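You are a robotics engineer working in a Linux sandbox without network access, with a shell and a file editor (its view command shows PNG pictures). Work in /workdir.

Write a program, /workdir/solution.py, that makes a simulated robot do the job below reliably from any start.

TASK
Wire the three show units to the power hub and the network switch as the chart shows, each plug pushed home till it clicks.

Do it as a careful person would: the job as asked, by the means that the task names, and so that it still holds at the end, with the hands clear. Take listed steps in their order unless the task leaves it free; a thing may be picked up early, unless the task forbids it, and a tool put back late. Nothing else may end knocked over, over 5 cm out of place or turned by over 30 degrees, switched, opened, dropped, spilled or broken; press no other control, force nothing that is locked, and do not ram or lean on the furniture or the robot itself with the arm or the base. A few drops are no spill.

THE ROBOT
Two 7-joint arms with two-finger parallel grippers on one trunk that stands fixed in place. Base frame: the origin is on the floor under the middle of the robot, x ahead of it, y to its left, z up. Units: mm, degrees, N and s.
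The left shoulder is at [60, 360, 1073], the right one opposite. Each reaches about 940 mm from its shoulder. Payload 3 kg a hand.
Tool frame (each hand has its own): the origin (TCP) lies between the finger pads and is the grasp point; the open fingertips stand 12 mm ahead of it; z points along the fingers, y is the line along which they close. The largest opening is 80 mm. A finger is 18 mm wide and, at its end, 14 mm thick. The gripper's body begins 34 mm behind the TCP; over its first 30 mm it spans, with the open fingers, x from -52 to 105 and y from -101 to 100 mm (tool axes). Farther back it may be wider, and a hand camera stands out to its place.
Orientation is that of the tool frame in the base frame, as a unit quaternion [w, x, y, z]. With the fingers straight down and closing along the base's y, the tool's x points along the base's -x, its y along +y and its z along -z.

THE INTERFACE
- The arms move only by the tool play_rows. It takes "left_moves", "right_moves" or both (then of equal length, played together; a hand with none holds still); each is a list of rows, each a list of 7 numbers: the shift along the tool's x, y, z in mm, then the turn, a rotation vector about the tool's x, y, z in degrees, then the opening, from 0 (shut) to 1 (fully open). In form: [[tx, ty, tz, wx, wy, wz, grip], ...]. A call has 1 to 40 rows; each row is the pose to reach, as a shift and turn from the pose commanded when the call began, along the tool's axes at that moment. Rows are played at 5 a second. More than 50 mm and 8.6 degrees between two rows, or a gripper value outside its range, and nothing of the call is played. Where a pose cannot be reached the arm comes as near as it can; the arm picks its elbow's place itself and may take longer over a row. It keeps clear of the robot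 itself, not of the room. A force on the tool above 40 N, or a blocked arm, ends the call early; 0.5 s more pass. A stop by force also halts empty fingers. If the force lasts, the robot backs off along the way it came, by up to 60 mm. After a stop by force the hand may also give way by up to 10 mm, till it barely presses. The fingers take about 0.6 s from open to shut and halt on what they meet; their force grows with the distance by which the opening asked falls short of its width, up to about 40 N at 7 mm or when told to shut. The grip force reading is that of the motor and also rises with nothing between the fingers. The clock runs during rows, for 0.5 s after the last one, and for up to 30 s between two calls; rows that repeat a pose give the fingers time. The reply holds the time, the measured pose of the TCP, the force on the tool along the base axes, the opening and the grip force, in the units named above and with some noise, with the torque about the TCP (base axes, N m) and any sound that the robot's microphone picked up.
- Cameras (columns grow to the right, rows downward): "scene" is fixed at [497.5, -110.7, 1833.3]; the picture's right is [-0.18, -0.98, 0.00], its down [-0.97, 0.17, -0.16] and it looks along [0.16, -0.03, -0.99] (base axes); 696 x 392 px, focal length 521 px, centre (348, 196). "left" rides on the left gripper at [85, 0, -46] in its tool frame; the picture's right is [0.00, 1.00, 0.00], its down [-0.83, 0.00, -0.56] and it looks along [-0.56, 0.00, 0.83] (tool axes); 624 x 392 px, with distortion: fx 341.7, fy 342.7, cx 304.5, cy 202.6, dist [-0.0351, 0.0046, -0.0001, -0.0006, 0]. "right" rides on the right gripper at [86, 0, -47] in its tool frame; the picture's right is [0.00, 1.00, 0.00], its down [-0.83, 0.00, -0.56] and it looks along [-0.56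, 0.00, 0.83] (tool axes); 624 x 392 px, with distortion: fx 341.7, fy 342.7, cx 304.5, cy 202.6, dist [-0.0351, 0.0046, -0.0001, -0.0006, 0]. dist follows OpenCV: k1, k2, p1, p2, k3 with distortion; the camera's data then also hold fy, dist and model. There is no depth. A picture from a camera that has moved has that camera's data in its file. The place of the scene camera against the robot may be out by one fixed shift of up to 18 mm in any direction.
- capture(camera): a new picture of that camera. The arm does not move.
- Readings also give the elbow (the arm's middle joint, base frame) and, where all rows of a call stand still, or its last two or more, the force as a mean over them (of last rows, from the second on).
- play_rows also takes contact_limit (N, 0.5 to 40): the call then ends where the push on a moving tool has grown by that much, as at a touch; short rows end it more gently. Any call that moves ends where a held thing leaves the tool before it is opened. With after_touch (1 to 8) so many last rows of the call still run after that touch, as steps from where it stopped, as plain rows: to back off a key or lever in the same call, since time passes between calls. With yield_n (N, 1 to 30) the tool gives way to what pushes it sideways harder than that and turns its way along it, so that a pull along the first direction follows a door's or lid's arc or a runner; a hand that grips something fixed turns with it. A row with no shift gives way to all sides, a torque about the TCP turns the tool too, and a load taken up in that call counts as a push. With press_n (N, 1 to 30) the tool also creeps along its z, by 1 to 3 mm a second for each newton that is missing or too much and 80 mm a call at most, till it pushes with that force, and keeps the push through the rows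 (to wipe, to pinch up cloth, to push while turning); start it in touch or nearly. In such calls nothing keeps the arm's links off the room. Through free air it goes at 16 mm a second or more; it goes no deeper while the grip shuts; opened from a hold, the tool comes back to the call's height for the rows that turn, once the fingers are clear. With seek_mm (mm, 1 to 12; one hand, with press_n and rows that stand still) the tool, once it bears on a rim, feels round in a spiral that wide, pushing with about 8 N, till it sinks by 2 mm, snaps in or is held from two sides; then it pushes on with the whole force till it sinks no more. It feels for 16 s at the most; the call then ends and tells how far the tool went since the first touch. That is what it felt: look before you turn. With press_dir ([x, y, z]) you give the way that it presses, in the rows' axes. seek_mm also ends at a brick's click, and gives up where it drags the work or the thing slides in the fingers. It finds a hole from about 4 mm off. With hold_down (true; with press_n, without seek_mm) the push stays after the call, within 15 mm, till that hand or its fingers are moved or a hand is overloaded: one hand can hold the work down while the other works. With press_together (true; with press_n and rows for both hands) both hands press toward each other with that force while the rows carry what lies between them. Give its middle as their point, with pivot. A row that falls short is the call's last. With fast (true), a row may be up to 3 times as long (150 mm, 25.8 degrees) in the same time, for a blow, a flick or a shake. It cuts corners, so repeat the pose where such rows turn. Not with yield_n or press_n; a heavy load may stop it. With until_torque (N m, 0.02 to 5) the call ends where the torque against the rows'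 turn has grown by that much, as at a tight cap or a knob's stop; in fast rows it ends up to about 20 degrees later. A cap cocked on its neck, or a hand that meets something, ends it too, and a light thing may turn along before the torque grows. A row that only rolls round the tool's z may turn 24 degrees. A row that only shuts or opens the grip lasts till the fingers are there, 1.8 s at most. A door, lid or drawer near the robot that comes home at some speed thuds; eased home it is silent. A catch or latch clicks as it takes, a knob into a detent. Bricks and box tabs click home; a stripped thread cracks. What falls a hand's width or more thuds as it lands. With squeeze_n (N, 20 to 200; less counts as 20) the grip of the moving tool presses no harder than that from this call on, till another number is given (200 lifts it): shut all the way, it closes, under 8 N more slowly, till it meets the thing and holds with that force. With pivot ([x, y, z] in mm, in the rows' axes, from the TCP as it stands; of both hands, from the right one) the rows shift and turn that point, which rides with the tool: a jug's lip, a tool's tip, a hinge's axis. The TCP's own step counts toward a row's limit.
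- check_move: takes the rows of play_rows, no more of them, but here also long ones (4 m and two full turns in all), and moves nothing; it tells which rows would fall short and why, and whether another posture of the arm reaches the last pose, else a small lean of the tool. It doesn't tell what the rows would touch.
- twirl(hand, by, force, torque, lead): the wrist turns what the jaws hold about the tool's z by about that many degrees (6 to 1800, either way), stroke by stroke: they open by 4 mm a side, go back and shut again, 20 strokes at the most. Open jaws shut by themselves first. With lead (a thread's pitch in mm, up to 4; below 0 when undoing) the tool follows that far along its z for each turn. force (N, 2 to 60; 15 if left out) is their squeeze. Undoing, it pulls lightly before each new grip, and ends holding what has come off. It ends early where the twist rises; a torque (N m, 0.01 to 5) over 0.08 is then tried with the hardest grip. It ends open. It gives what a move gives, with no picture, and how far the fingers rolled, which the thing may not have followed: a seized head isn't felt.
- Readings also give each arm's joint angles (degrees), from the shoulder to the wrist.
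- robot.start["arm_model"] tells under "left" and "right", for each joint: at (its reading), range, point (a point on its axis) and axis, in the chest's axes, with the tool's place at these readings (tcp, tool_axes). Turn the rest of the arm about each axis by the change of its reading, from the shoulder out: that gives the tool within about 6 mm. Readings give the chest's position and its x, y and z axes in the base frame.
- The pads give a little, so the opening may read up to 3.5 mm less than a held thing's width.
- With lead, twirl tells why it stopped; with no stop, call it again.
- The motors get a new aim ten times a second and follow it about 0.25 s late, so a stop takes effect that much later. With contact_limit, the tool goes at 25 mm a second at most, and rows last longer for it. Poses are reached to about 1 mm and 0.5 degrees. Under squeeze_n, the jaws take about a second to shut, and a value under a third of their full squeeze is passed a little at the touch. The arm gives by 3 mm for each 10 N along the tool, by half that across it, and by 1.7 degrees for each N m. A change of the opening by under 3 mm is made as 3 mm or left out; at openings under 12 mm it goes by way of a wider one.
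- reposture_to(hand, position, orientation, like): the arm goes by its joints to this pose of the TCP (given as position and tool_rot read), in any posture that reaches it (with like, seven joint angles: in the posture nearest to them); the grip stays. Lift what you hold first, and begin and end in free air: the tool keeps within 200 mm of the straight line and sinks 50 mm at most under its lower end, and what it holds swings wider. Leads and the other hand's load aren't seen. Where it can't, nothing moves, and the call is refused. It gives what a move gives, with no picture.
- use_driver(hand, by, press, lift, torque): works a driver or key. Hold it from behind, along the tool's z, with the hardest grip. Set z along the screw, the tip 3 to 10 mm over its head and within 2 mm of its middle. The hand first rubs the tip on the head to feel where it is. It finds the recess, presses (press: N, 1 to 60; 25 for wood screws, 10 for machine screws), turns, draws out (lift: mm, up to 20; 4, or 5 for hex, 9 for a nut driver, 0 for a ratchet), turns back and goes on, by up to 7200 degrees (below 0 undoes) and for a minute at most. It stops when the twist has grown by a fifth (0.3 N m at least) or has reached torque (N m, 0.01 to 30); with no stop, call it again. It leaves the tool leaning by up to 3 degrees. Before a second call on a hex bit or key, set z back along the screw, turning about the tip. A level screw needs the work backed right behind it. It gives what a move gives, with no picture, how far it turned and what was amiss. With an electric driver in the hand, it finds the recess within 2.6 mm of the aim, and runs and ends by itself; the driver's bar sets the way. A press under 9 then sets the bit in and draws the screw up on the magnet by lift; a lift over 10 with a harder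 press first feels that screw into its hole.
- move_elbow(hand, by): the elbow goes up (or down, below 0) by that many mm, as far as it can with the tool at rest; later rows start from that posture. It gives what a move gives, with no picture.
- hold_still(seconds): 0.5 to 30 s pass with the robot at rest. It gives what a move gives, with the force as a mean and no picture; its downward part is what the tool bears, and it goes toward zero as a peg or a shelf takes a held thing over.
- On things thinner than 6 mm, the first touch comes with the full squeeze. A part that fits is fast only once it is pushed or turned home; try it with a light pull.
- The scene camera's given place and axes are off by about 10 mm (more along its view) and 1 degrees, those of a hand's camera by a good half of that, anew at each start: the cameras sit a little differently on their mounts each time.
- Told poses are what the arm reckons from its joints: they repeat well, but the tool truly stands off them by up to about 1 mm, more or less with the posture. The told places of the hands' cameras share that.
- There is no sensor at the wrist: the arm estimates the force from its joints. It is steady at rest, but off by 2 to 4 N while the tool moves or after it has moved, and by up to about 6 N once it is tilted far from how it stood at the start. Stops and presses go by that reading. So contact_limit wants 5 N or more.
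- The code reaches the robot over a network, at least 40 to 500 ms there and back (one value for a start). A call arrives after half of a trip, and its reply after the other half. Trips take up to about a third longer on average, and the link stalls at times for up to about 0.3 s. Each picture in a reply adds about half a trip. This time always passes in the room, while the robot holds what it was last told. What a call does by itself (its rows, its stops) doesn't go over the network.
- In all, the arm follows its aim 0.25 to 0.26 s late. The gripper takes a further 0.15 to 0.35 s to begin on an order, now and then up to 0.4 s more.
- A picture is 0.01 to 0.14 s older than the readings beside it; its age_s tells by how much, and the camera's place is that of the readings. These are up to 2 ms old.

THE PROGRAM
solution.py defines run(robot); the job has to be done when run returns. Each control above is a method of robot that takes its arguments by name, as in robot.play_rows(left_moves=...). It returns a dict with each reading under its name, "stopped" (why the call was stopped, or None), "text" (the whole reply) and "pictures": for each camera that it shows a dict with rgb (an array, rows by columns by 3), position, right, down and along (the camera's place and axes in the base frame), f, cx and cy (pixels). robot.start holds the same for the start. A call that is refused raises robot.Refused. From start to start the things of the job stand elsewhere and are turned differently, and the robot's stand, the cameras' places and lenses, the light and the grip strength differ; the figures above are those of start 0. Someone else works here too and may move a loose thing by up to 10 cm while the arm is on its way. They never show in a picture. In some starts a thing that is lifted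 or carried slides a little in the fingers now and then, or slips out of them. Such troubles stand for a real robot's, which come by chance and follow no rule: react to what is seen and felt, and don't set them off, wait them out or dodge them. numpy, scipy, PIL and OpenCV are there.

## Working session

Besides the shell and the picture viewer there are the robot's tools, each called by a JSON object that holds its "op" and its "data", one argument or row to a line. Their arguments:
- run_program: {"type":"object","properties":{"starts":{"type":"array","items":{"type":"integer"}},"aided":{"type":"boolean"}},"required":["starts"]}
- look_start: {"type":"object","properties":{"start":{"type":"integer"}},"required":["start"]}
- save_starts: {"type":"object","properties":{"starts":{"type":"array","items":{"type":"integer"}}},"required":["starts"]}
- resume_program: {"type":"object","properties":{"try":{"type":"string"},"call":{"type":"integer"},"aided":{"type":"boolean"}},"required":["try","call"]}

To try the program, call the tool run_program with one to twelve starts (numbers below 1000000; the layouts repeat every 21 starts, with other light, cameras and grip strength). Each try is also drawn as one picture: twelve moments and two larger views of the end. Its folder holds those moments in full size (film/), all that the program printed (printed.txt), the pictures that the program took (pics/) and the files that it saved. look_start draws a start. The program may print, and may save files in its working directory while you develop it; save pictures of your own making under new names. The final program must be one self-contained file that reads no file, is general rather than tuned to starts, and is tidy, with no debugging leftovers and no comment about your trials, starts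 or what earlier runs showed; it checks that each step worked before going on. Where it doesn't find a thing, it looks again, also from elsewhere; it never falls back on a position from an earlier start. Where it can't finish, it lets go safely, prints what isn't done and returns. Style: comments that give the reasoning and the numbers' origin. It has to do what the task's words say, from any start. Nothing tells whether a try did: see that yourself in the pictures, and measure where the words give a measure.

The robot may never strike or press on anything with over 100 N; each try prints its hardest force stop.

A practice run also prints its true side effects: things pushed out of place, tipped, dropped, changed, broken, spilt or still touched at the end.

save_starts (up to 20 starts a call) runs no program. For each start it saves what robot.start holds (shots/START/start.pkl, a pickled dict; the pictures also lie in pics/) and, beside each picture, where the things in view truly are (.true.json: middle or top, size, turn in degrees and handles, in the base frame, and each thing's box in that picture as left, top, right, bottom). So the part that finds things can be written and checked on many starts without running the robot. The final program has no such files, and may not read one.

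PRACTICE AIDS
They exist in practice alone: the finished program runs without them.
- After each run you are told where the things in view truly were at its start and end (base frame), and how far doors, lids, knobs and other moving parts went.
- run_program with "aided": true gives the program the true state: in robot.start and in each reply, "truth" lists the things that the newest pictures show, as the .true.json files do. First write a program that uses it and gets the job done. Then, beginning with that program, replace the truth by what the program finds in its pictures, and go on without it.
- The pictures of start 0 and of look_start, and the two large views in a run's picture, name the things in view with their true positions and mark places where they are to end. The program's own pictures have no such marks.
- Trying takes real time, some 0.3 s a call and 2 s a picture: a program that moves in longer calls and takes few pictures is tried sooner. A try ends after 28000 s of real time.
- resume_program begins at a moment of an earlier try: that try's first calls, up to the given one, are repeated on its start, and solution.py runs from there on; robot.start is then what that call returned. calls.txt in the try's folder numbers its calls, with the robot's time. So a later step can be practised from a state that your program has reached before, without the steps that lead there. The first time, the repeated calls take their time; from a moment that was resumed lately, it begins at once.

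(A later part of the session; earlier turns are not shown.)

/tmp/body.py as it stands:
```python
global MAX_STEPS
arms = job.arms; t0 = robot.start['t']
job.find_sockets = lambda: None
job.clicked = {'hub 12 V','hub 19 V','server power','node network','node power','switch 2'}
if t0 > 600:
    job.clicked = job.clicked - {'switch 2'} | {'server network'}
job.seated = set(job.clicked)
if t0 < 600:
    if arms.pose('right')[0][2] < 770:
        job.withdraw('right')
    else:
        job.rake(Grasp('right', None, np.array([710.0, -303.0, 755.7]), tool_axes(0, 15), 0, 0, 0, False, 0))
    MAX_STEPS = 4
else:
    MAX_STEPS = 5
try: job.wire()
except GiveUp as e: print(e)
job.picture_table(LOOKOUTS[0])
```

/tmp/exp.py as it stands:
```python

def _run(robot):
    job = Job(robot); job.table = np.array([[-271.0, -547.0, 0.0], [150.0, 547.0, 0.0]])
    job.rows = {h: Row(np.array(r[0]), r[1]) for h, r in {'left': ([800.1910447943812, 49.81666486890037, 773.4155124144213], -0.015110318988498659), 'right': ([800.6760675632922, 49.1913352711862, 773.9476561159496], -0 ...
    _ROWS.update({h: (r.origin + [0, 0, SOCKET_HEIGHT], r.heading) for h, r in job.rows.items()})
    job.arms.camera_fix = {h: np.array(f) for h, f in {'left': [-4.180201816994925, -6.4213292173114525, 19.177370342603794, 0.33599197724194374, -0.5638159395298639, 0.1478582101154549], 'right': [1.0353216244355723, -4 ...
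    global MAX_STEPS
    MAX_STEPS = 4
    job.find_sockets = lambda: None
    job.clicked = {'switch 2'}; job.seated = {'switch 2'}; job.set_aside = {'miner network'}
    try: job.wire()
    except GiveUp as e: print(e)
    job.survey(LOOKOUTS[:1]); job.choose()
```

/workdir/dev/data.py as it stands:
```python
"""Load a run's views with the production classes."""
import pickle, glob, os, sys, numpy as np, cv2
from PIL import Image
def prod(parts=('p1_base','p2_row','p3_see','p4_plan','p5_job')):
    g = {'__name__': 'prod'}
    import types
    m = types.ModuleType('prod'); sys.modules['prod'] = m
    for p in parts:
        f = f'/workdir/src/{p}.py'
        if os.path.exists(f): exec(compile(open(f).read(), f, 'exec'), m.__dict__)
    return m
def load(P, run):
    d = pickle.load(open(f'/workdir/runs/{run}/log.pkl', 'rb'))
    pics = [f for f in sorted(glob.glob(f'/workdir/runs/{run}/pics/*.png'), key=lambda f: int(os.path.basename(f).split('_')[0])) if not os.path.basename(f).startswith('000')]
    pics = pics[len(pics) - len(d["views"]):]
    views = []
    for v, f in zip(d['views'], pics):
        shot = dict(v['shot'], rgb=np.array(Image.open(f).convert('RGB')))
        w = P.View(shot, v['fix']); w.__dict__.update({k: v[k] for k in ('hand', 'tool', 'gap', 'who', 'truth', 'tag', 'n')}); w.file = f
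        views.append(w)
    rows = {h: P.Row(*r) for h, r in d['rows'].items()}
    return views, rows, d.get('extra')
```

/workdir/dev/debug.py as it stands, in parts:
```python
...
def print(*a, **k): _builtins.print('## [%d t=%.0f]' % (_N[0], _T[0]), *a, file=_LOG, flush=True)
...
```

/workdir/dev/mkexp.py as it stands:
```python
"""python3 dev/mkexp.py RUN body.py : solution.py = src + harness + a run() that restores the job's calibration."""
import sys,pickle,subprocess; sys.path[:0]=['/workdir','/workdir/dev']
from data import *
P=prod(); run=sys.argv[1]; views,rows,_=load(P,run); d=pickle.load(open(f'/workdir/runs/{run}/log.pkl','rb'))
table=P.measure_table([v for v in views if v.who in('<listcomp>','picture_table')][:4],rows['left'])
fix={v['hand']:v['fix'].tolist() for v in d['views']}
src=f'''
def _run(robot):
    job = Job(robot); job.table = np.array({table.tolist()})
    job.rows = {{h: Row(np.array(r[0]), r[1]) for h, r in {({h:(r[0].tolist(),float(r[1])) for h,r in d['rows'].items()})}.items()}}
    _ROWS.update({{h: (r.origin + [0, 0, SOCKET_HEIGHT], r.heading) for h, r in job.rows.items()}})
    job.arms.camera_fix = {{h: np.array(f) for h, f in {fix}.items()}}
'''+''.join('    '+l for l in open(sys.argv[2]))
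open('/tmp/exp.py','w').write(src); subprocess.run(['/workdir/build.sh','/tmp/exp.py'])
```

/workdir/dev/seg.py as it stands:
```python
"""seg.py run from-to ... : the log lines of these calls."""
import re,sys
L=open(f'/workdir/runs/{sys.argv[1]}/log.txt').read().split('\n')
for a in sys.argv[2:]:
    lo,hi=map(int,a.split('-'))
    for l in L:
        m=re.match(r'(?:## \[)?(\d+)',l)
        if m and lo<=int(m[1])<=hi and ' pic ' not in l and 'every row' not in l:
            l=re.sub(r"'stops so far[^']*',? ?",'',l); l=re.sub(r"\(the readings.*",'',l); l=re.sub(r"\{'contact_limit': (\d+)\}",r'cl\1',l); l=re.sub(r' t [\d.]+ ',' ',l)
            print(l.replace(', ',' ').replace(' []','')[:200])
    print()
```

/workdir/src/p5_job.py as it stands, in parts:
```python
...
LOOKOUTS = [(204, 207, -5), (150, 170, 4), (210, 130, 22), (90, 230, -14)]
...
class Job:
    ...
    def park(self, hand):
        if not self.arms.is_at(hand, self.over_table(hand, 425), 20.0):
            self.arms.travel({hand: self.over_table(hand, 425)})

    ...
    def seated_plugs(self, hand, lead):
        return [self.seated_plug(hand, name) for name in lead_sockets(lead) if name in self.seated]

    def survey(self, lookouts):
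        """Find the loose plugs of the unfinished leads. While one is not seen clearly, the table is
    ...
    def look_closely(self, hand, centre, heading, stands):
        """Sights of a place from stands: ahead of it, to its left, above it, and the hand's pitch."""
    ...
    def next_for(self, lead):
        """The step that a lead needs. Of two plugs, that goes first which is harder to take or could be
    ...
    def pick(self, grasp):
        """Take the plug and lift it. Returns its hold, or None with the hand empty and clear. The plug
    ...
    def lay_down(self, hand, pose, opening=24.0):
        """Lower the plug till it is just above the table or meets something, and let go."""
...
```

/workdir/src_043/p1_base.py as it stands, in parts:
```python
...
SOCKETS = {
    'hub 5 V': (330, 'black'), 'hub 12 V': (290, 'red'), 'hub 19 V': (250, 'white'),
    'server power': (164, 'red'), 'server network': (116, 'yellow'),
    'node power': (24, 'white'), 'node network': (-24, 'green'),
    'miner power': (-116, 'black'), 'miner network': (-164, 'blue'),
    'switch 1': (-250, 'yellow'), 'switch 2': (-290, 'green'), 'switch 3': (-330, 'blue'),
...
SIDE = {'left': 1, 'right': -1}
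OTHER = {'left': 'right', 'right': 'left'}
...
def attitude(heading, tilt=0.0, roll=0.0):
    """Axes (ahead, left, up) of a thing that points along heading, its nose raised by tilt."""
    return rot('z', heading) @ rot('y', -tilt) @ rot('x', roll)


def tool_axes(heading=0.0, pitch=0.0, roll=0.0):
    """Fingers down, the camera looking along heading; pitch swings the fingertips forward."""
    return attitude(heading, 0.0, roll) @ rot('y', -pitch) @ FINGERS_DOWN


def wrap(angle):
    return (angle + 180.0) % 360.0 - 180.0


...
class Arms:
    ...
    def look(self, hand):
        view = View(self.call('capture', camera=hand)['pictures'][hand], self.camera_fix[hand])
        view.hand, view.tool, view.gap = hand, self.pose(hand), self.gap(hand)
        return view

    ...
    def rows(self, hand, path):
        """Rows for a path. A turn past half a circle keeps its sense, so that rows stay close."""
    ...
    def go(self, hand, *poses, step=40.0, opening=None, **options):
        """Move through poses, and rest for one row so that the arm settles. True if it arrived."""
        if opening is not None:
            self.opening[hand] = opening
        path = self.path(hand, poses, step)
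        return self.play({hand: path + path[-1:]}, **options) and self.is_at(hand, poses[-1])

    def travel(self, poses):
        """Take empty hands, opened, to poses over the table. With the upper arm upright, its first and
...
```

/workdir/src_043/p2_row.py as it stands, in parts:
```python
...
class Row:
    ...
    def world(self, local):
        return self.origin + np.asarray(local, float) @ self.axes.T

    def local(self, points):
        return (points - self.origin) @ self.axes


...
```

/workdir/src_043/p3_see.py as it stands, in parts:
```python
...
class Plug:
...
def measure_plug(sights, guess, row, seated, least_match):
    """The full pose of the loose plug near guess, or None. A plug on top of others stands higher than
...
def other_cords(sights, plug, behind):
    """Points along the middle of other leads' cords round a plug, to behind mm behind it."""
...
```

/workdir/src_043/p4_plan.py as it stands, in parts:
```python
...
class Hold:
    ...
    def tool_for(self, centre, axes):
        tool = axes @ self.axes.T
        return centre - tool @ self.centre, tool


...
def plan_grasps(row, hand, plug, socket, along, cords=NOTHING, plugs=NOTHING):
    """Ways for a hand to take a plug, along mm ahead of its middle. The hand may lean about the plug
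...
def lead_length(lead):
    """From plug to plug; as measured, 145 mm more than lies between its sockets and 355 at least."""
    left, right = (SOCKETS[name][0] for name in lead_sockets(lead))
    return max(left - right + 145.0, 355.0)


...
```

View /workdir/v/a.png

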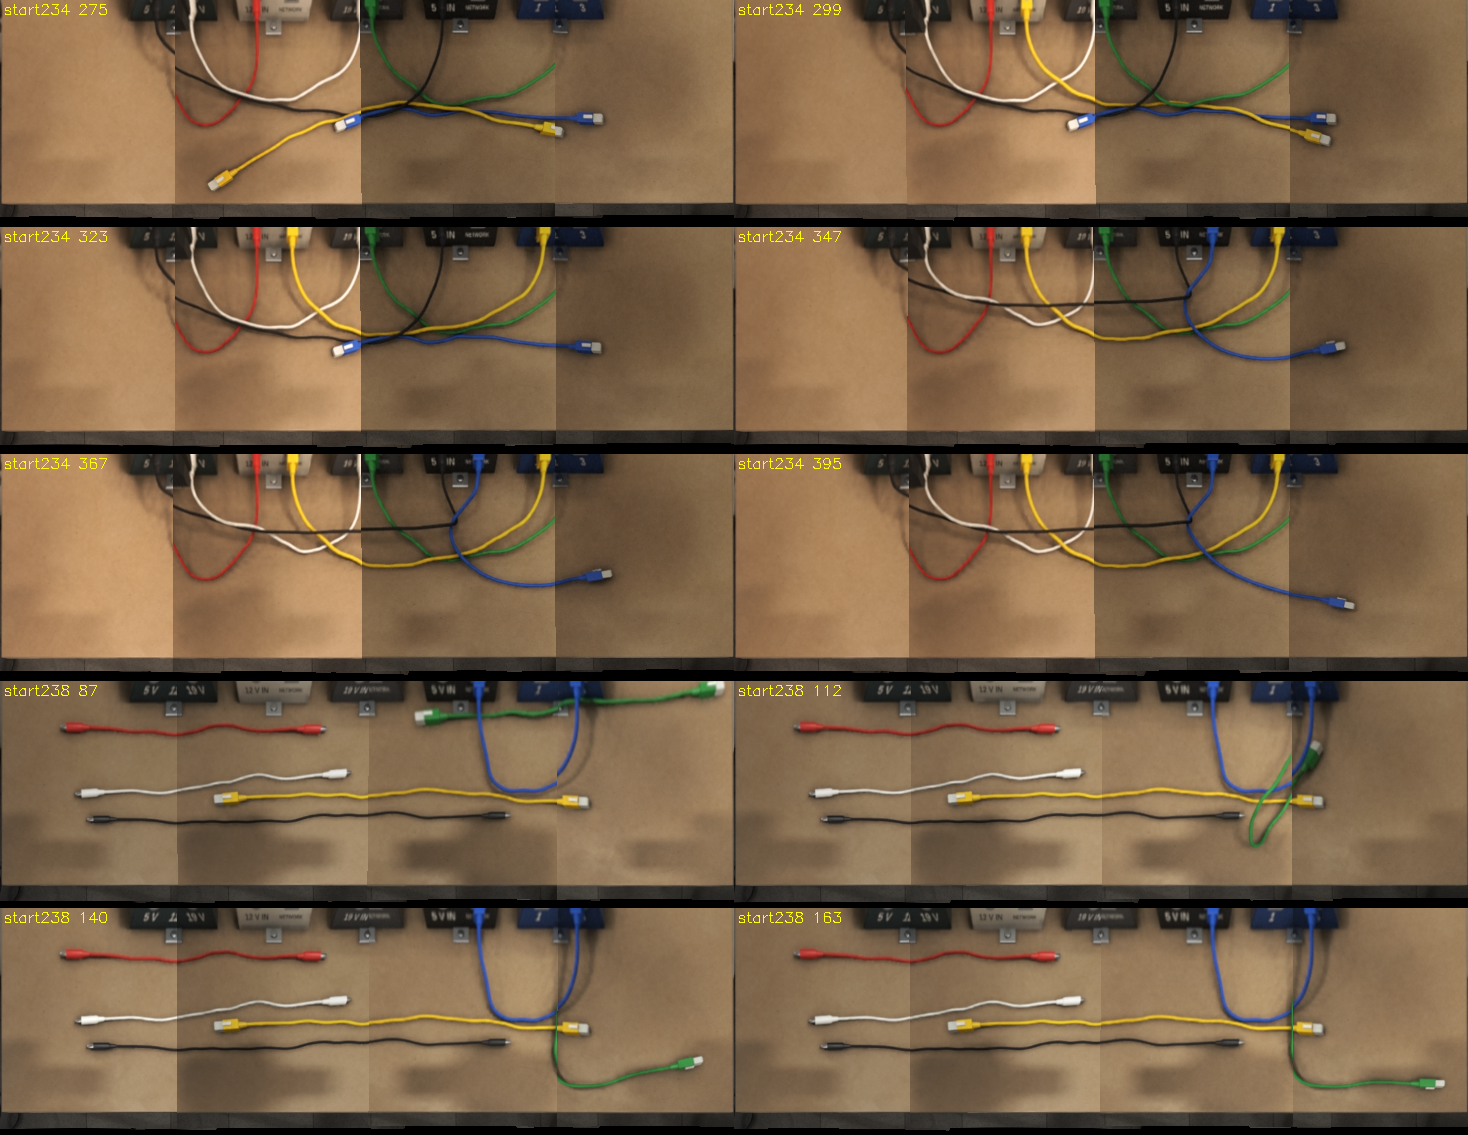

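```bash
cd /workdir && cat > /tmp/wring_lib.py <<'E'
arms = job.arms
def measure(lead):
    job.survey(LOOKOUTS[:1])
    if not job.loose[lead]: return None, None
    step = job.next_for(lead); hand, seen = step.hand, step.plug
    job.park(OTHER[hand])
    sights = job.look_closely(hand, seen.centre, seen.heading, [(-5, 55, 100, 12), (-5, -55, 100, 12), (55, 0, 85, -18)])
    step.plug = measure_plug(sights, seen, job.rows[hand], job.seated_plugs(hand, lead), 0.25)
    return step, sights
def wring(step, sights, twist, taut=0):
    hand, plug, row = step.hand, step.plug, job.rows[step.hand]
    fixed = row.local(job.seated_plugs(hand, plug.lead)[0].centre)
    side = np.sign(row.local(plug.centre)[1] - fixed[1])
    heading = wrap(plug.heading - row.heading); roll = 90 * plug.quarters
    now = wrap(heading - 180) + roll                    # twist once it is lifted
    swing = -np.sign(roll) * twist - now
    flip = swing * side > 0
    held = Plug(plug.lead, plug.centre, plug.heading + 180, -plug.tilt, -plug.roll) if flip else plug
    grasps = plan_grasps(row, hand, held, None, 3 if flip else -9, other_cords(sights, plug, 40))
    grasp = min(grasps, key=lambda g: g.cost); print('wring', 'now', now, 'swing', swing, 'flip', flip, grasp)
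    hold = job.pick(grasp)
    if hold is None: return
    L = lead_length(plug.lead); top = L - 95
    def pose(h, height, out=0):
        axes = attitude(row.heading + h + 180 * flip, 0, 90 * held.quarters)
        return hold.tool_for(row.world([-85, fixed[1] + out * side, height]) + 70 * attitude(row.heading + h)[:, 0], axes)
    up = [pose(heading, 0.7 * top, 0.5 * top), pose(heading, top)]
    turning = [pose(heading + t * swing, top) for t in (0.25, 0.5, 0.75, 1)]
    arms.go(hand, *up, *turning, step=20, contact_limit=14)
    if taut:
        arms.go(hand, pose(heading + swing, top + 70), step=3, contact_limit=taut)
    arms.look(OTHER[hand])
    arms.go(hand, *turning[::-1], *up[::-1], step=20, contact_limit=14)
    job.lay_down(hand, (grasp.position, grasp.axes))
def side_view(hand):
    s = SIDE[OTHER[hand]]
    job.park = lambda h: arms.travel({h: (np.array([560., 300. * SIDE[h], 1000.]), tool_axes(-80 * SIDE[h], 50))})
E
cat /tmp/wring_lib.py - > /tmp/body234.py <<'E'
job.clicked = set(SOCKETS) - {'switch 3'}; job.seated = set(job.clicked); side_view('right')
for twist, taut in ((45, 0), (110, 0), (170, 0), (170, 5), (None, 0)):
    step, sights = measure('blue')
    if step is None or step.plug is None or not step.plug.quarters or twist is None: break
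    wring(step, sights, twist, taut)
E
python3 dev/mkexp.py 043_start234 /tmp/body234.py; python3 dev/seg.py 043_start234 390-396 | cut -c1-120
```

```text
390 lay_down right  [606.4 -284.7 775.6] F [1.1 0.7 1.0] gap 3.5  Jr48,40,-36,26,90
391 lay_down right cl7 [607.0 -284.6 758.3] F [1.3 1.8 1.7] gap 3.5  Jr47,42,-34,28,89
392 let_go right  [606.9 -285.0 758.0] F [2.3 0.8 -0.4] gap 24.5  Jr47,42,-34,28,90
393 withdraw right  [607.2 -280.3 850.3] F [2.6 -0.6 -1.5] gap 24.5  Jr55,31,-44,19,94
394 picture_table left+right  [594.9 476.0 946.1] F [-0.2 -0.6 0.2] gap 80.1  Jl28,15,-41,11,-20 Jr48,21,-23,12,18
```

{"op": "resume_program", "data": {
  "try": "043_start234",
  "call": 393
}}

```text
start 234: the program ran to its end; ended at 1076 s after 125 calls; force stops 0; side effects: none; picture: runs/044_start234/film.png
truly, at the start (base frame, mm): red power lead middle [755.0, 310.0, 743.0]; red power plug middle [751.0, 488.0, 745.0], turned 1.0 degrees; red power plug middle [759.0, 133.0, 745.0], turned -179.0 degrees; blue network lead middle [625.0, -146.0, 744.0]; blue network plug middle [655.0, -323.0, 746.0], turned -174.0 degrees; blue network plug middle [588.0, 29.0, 746.0], turned 11.0 degrees; white power lead middle [689.0, 274.0, 743.0]; white power plug middle [673.0, 89.0, 745.0], turned 175.0 degrees; white power plug middle [705.0, 459.0, 745.0], turned -5.0 degrees; yellow network lead middle [659.0, 57.0, 743.0]; yellow network plug middle [648.0, 314.0, 746.0], turned 3.0 degrees; yellow network plug middle [671.0, -200.0, 746.0], turned -177.0 degrees; black power lead middle [616.0, 87.0, 742.0]; black power plug middle [617.0, 382.0, 745.0], turned -1.0 degrees; black power plug middle [608.0, -208.0, 745.0], turned 178.0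 degrees; green network lead middle [732.0, -141.0, 743.0]
truly, at the end (base frame, mm): red power lead middle [697.0, 281.0, 757.0]; red power plug middle [788.0, 340.0, 774.0], turned -90.0 degrees; red power plug middle [788.0, 214.0, 774.0], turned -89.0 degrees; blue network lead middle [662.0, -156.0, 754.0]; blue network plug middle [593.0, -301.0, 750.0], turned -171.0 degrees; blue network plug middle [789.0, -114.0, 775.0], turned -91.0 degrees; white power lead middle [707.0, 187.0, 759.0]; white power plug middle [788.0, 74.0, 773.0], turned -89.0 degrees; white power plug middle [788.0, 300.0, 774.0], turned -90.0 degrees; yellow network lead middle [695.0, -16.0, 756.0]; yellow network plug middle [790.0, 166.0, 775.0], turned -90.0 degrees; yellow network plug middle [789.0, -200.0, 775.0], turned -90.0 degrees; black power lead middle [723.0, 127.0, 768.0]; black power plug middle [788.0, 379.0, 774.0], turned -87.0 degrees; black power plug middle [788.0, -66.0, 774.0], turned -89.0 degrees; green network lead middle [704.0, -105.0, 757.0]
```

```bash
cd /workdir && ls runs | tail -20 && grep "measured\|wring" runs/044_start234/log.txt; cat /tmp/wring_lib.py; cat /tmp/body234.py
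```

```text
036_start230
037_start219
038_start175
039_start209
040_start175
041_start175
042_start175
043_start231
043_start232
043_start233
043_start234
043_start235
043_start236
043_start237
043_start238
043_start240
043_start241
043_start249
043_start251
044_start234
## [13 t=764] measured blue[603.3 -306.3 748.4] h-103 t0.0 r-78 m0.78
## [13 t=764] wring now -12.960472282622277 swing 57.96047228262228 flip False right [605.6 -296.3 755.3] h-103 p10 r-0 w11.5 q5.0 move c10.2
19 wring right {'contact_limit': 14} t 790.6 [748.7, -162.2, 1007.9] F [-0.2, 0.3, -0.5] gap 11.9  Jr48,38,-40,16,63
20 wring right {'contact_limit': 14} t 792.0 [756.6, -154.7, 1008.3] F [1.1, 0.0, -1.9] gap 11.9  Jr46,38,-37,15,54
21 pic left wring
22 wring right {'contact_limit': 14} t 801.5 [701.7, -301.2, 929.3] F [0.1, 1.6, -0.5] gap 11.9  Jr49,38,-48,22,96
## [40 t=834] measured blue[600.3 -304.5 749.0] h-100 t-5.0 r-82 m0.79
## [40 t=834] wring now -10.347266717676575 swing 120.34726671767658 flip False right [602.0 -295.1 756.8] h-100 p5 r-0 w11.5 q5.0 move c10.2
46 wring right {'contact_limit': 14} t 860.8 [759.5, -150.4, 1007.3] F [1.8, 1.5, -0.5] gap 11.9  Jr47,39,-38,16,49
47 wring right {'contact_limit': 14} t 864.0 [769.9, -92.7, 1008.1] F [1.3, 0.3, -1.5] gap 11.9  Jr36,38,-21,16,-7
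48 pic left wring
49 wring right {'contact_limit': 14} t 873.6 [704.0, -253.4, 959.9] F [0.2, 2.6, -0.4] gap 11.9  Jr54,38,-51,22,98
50 wring right {'contact_limit': 14} t 876.6 [704.4, -301.3, 930.1] F [2.3, 2.1, 0.7] gap 11.9  Jr50,39,-50,23,93
## [68 t=910] measured blue[598.2 -304.3 749.7] h-98 t-6.6 r-77 m0.78
## [68 t=910] wring now -8.273964515839339 swing 178.27396451583934 flip False right [599.5 -295.1 757.7] h-98 p3 r0 w11.5 q5.0 move c10.2
74 wring right {'contact_limit': 14} t 937.5 [760.8, -145.9, 1007.3] F [1.0, -0.4, 0.5] gap 11.9  Jr46,38,-36,17,44
75 wring right {'contact_limit': 14} t 943.0 [724.6, -53.6, 1006.7] F [2.0, 1.7, 0.8] gap 11.9  Jr31,34,-10,16,-64
76 pic left wring
77 wring right {'contact_limit': 14} t 950.3 [725.7, -168.7, 1008.7] F [0.5, 0.9, -0.1] gap 11.9  Jr54,39,-47,19,85
78 wring right {'contact_limit': 14} t 958.0 [705.1, -302.8, 929.7] F [-0.1, 2.7, -1.8] gap 11.9  Jr51,39,-51,24,91
## [96 t=992] measured blue[595.6 -303.1 750.0] h-96 t-7.5 r-70 m0.79
## [96 t=992] wring now -6.447001875921842 swing 176.44700187592184 flip False right [595.6 -293.8 758.1] h-98 p2 r8 w11.5 q5.0 move c10.6
102 wring right {'contact_limit': 14} t 1019.1 [760.3, -145.6, 1007.7] F [-1.4, -1.8, 0.6] gap 11.9  Jr48,39,-39,18,42
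103 wring right {'contact_limit': 14} t 1024.6 [723.7, -53.6, 1008.3] F [1.6, -1.5, 1.5] gap 11.9  Jr31,34,-11,17,-65
104 wring right {'contact_limit': 5} t 1026.4 [723.3, -54.2, 1020.1] F [0.5, -0.7, -1.7] gap 11.9 ['touch'] Jr31,33,-11,16,-65
105 pic left wring
106 wring right {'contact_limit': 14} t 1034.0 [727.3, -168.1, 1007.7] F [1.4, -0.1, -0.7] gap 11.9  Jr55,39,-48,19,83
107 wring right {'contact_limit': 14} t 1041.7 [707.5, -302.5, 929.3] F [1.4, 0.5, 0.4] gap 11.9  Jr50,40,-51,24,88
## [125 t=1076] measured blue[591.4 -299.5 750.1] h-85 t-6.0 r-48 m0.85
arms = job.arms
def measure(lead):
    job.survey(LOOKOUTS[:1])
    if not job.loose[lead]: return None, None
    step = job.next_for(lead); hand, seen = step.hand, step.plug
    job.park(OTHER[hand])
    sights = job.look_closely(hand, seen.centre, seen.heading, [(-5, 55, 100, 12), (-5, -55, 100, 12), (55, 0, 85, -18)])
    step.plug = measure_plug(sights, seen, job.rows[hand], job.seated_plugs(hand, lead), 0.25)
    return step, sights
def wring(step, sights, twist, taut=0):
    hand, plug, row = step.hand, step.plug, job.rows[step.hand]
    fixed = row.local(job.seated_plugs(hand, plug.lead)[0].centre)
    side = np.sign(row.local(plug.centre)[1] - fixed[1])
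    heading = wrap(plug.heading - row.heading); roll = 90 * plug.quarters
    now = wrap(heading - 180) + roll                    # twist once it is lifted
    swing = -np.sign(roll) * twist - now
    flip = swing * side > 0
    held = Plug(plug.lead, plug.centre, plug.heading + 180, -plug.tilt, -plug.roll) if flip else plug
    grasps = plan_grasps(row, hand, held, None, 3 if flip else -9, other_cords(sights, plug, 40))
    grasp = min(grasps, key=lambda g: g.cost); print('wring', 'now', now, 'swing', swing, 'flip', flip, grasp)
    hold = job.pick(grasp)
    if hold is None: return
    L = lead_length(plug.lead); top = L - 95
    def pose(h, height, out=0):
        axes = attitude(row.heading + h + 180 * flip, 0, 90 * held.quarters)
        return hold.tool_for(row.world([-85, fixed[1] + out * side, height]) + 70 * attitude(row.heading + h)[:, 0], axes)
    up = [pose(heading, 0.7 * top, 0.5 * top), pose(heading, top)]
    turning = [pose(heading + t * swing, top) for t in (0.25, 0.5, 0.75, 1)]
    arms.go(hand, *up, *turning, step=20, contact_limit=14)
    if taut:
        arms.go(hand, pose(heading + swing, top + 70), step=3, contact_limit=taut)
    arms.look(OTHER[hand])
    arms.go(hand, *turning[::-1], *up[::-1], step=20, contact_limit=14)
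    job.lay_down(hand, (grasp.position, grasp.axes))
def side_view(hand):
    s = SIDE[OTHER[hand]]
    job.park = lambda h: arms.travel({h: (np.array([560., 300. * SIDE[h], 1000.]), tool_axes(-80 * SIDE[h], 50))})
arms = job.arms
def measure(lead):
    job.survey(LOOKOUTS[:1])
    if not job.loose[lead]: return None, None
    step = job.next_for(lead); hand, seen = step.hand, step.plug
    job.park(OTHER[hand])
    sights = job.look_closely(hand, seen.centre, seen.heading, [(-5, 55, 100, 12), (-5, -55, 100, 12), (55, 0, 85, -18)])
    step.plug = measure_plug(sights, seen, job.rows[hand], job.seated_plugs(hand, lead), 0.25)
    return step, sights
def wring(step, sights, twist, taut=0):
    hand, plug, row = step.hand, step.plug, job.rows[step.hand]
    fixed = row.local(job.seated_plugs(hand, plug.lead)[0].centre)
    side = np.sign(row.local(plug.centre)[1] - fixed[1])
    heading = wrap(plug.heading - row.heading); roll = 90 * plug.quarters
    now = wrap(heading - 180) + roll                    # twist once it is lifted
    swing = -np.sign(roll) * twist - now
    flip = swing * side > 0
    held = Plug(plug.lead, plug.centre, plug.heading + 180, -plug.tilt, -plug.roll) if flip else plug
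    grasps = plan_grasps(row, hand, held, None, 3 if flip else -9, other_cords(sights, plug, 40))
    grasp = min(grasps, key=lambda g: g.cost); print('wring', 'now', now, 'swing', swing, 'flip', flip, grasp)
    hold = job.pick(grasp)
    if hold is None: return
    L = lead_length(plug.lead); top = L - 95
    def pose(h, height, out=0):
        axes = attitude(row.heading + h + 180 * flip, 0, 90 * held.quarters)
        return hold.tool_for(row.world([-85, fixed[1] + out * side, height]) + 70 * attitude(row.heading + h)[:, 0], axes)
    up = [pose(heading, 0.7 * top, 0.5 * top), pose(heading, top)]
    turning = [pose(heading + t * swing, top) for t in (0.25, 0.5, 0.75, 1)]
    arms.go(hand, *up, *turning, step=20, contact_limit=14)
    if taut:
        arms.go(hand, pose(heading + swing, top + 70), step=3, contact_limit=taut)
    arms.look(OTHER[hand])
    arms.go(hand, *turning[::-1], *up[::-1], step=20, contact_limit=14)
    job.lay_down(hand, (grasp.position, grasp.axes))
def side_view(hand):
    s = SIDE[OTHER[hand]]
    job.park = lambda h: arms.travel({h: (np.array([560., 300. * SIDE[h], 1000.]), tool_axes(-80 * SIDE[h], 50))})
job.clicked = set(SOCKETS) - {'switch 3'}; job.seated = set(job.clicked); side_view('right')
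for twist, taut in ((45, 0), (110, 0), (170, 0), (170, 5), (None, 0)):
    step, sights = measure('blue')
    if step is None or step.plug is None or not step.plug.quarters or twist is None: break
    wring(step, sights, twist, taut)
```

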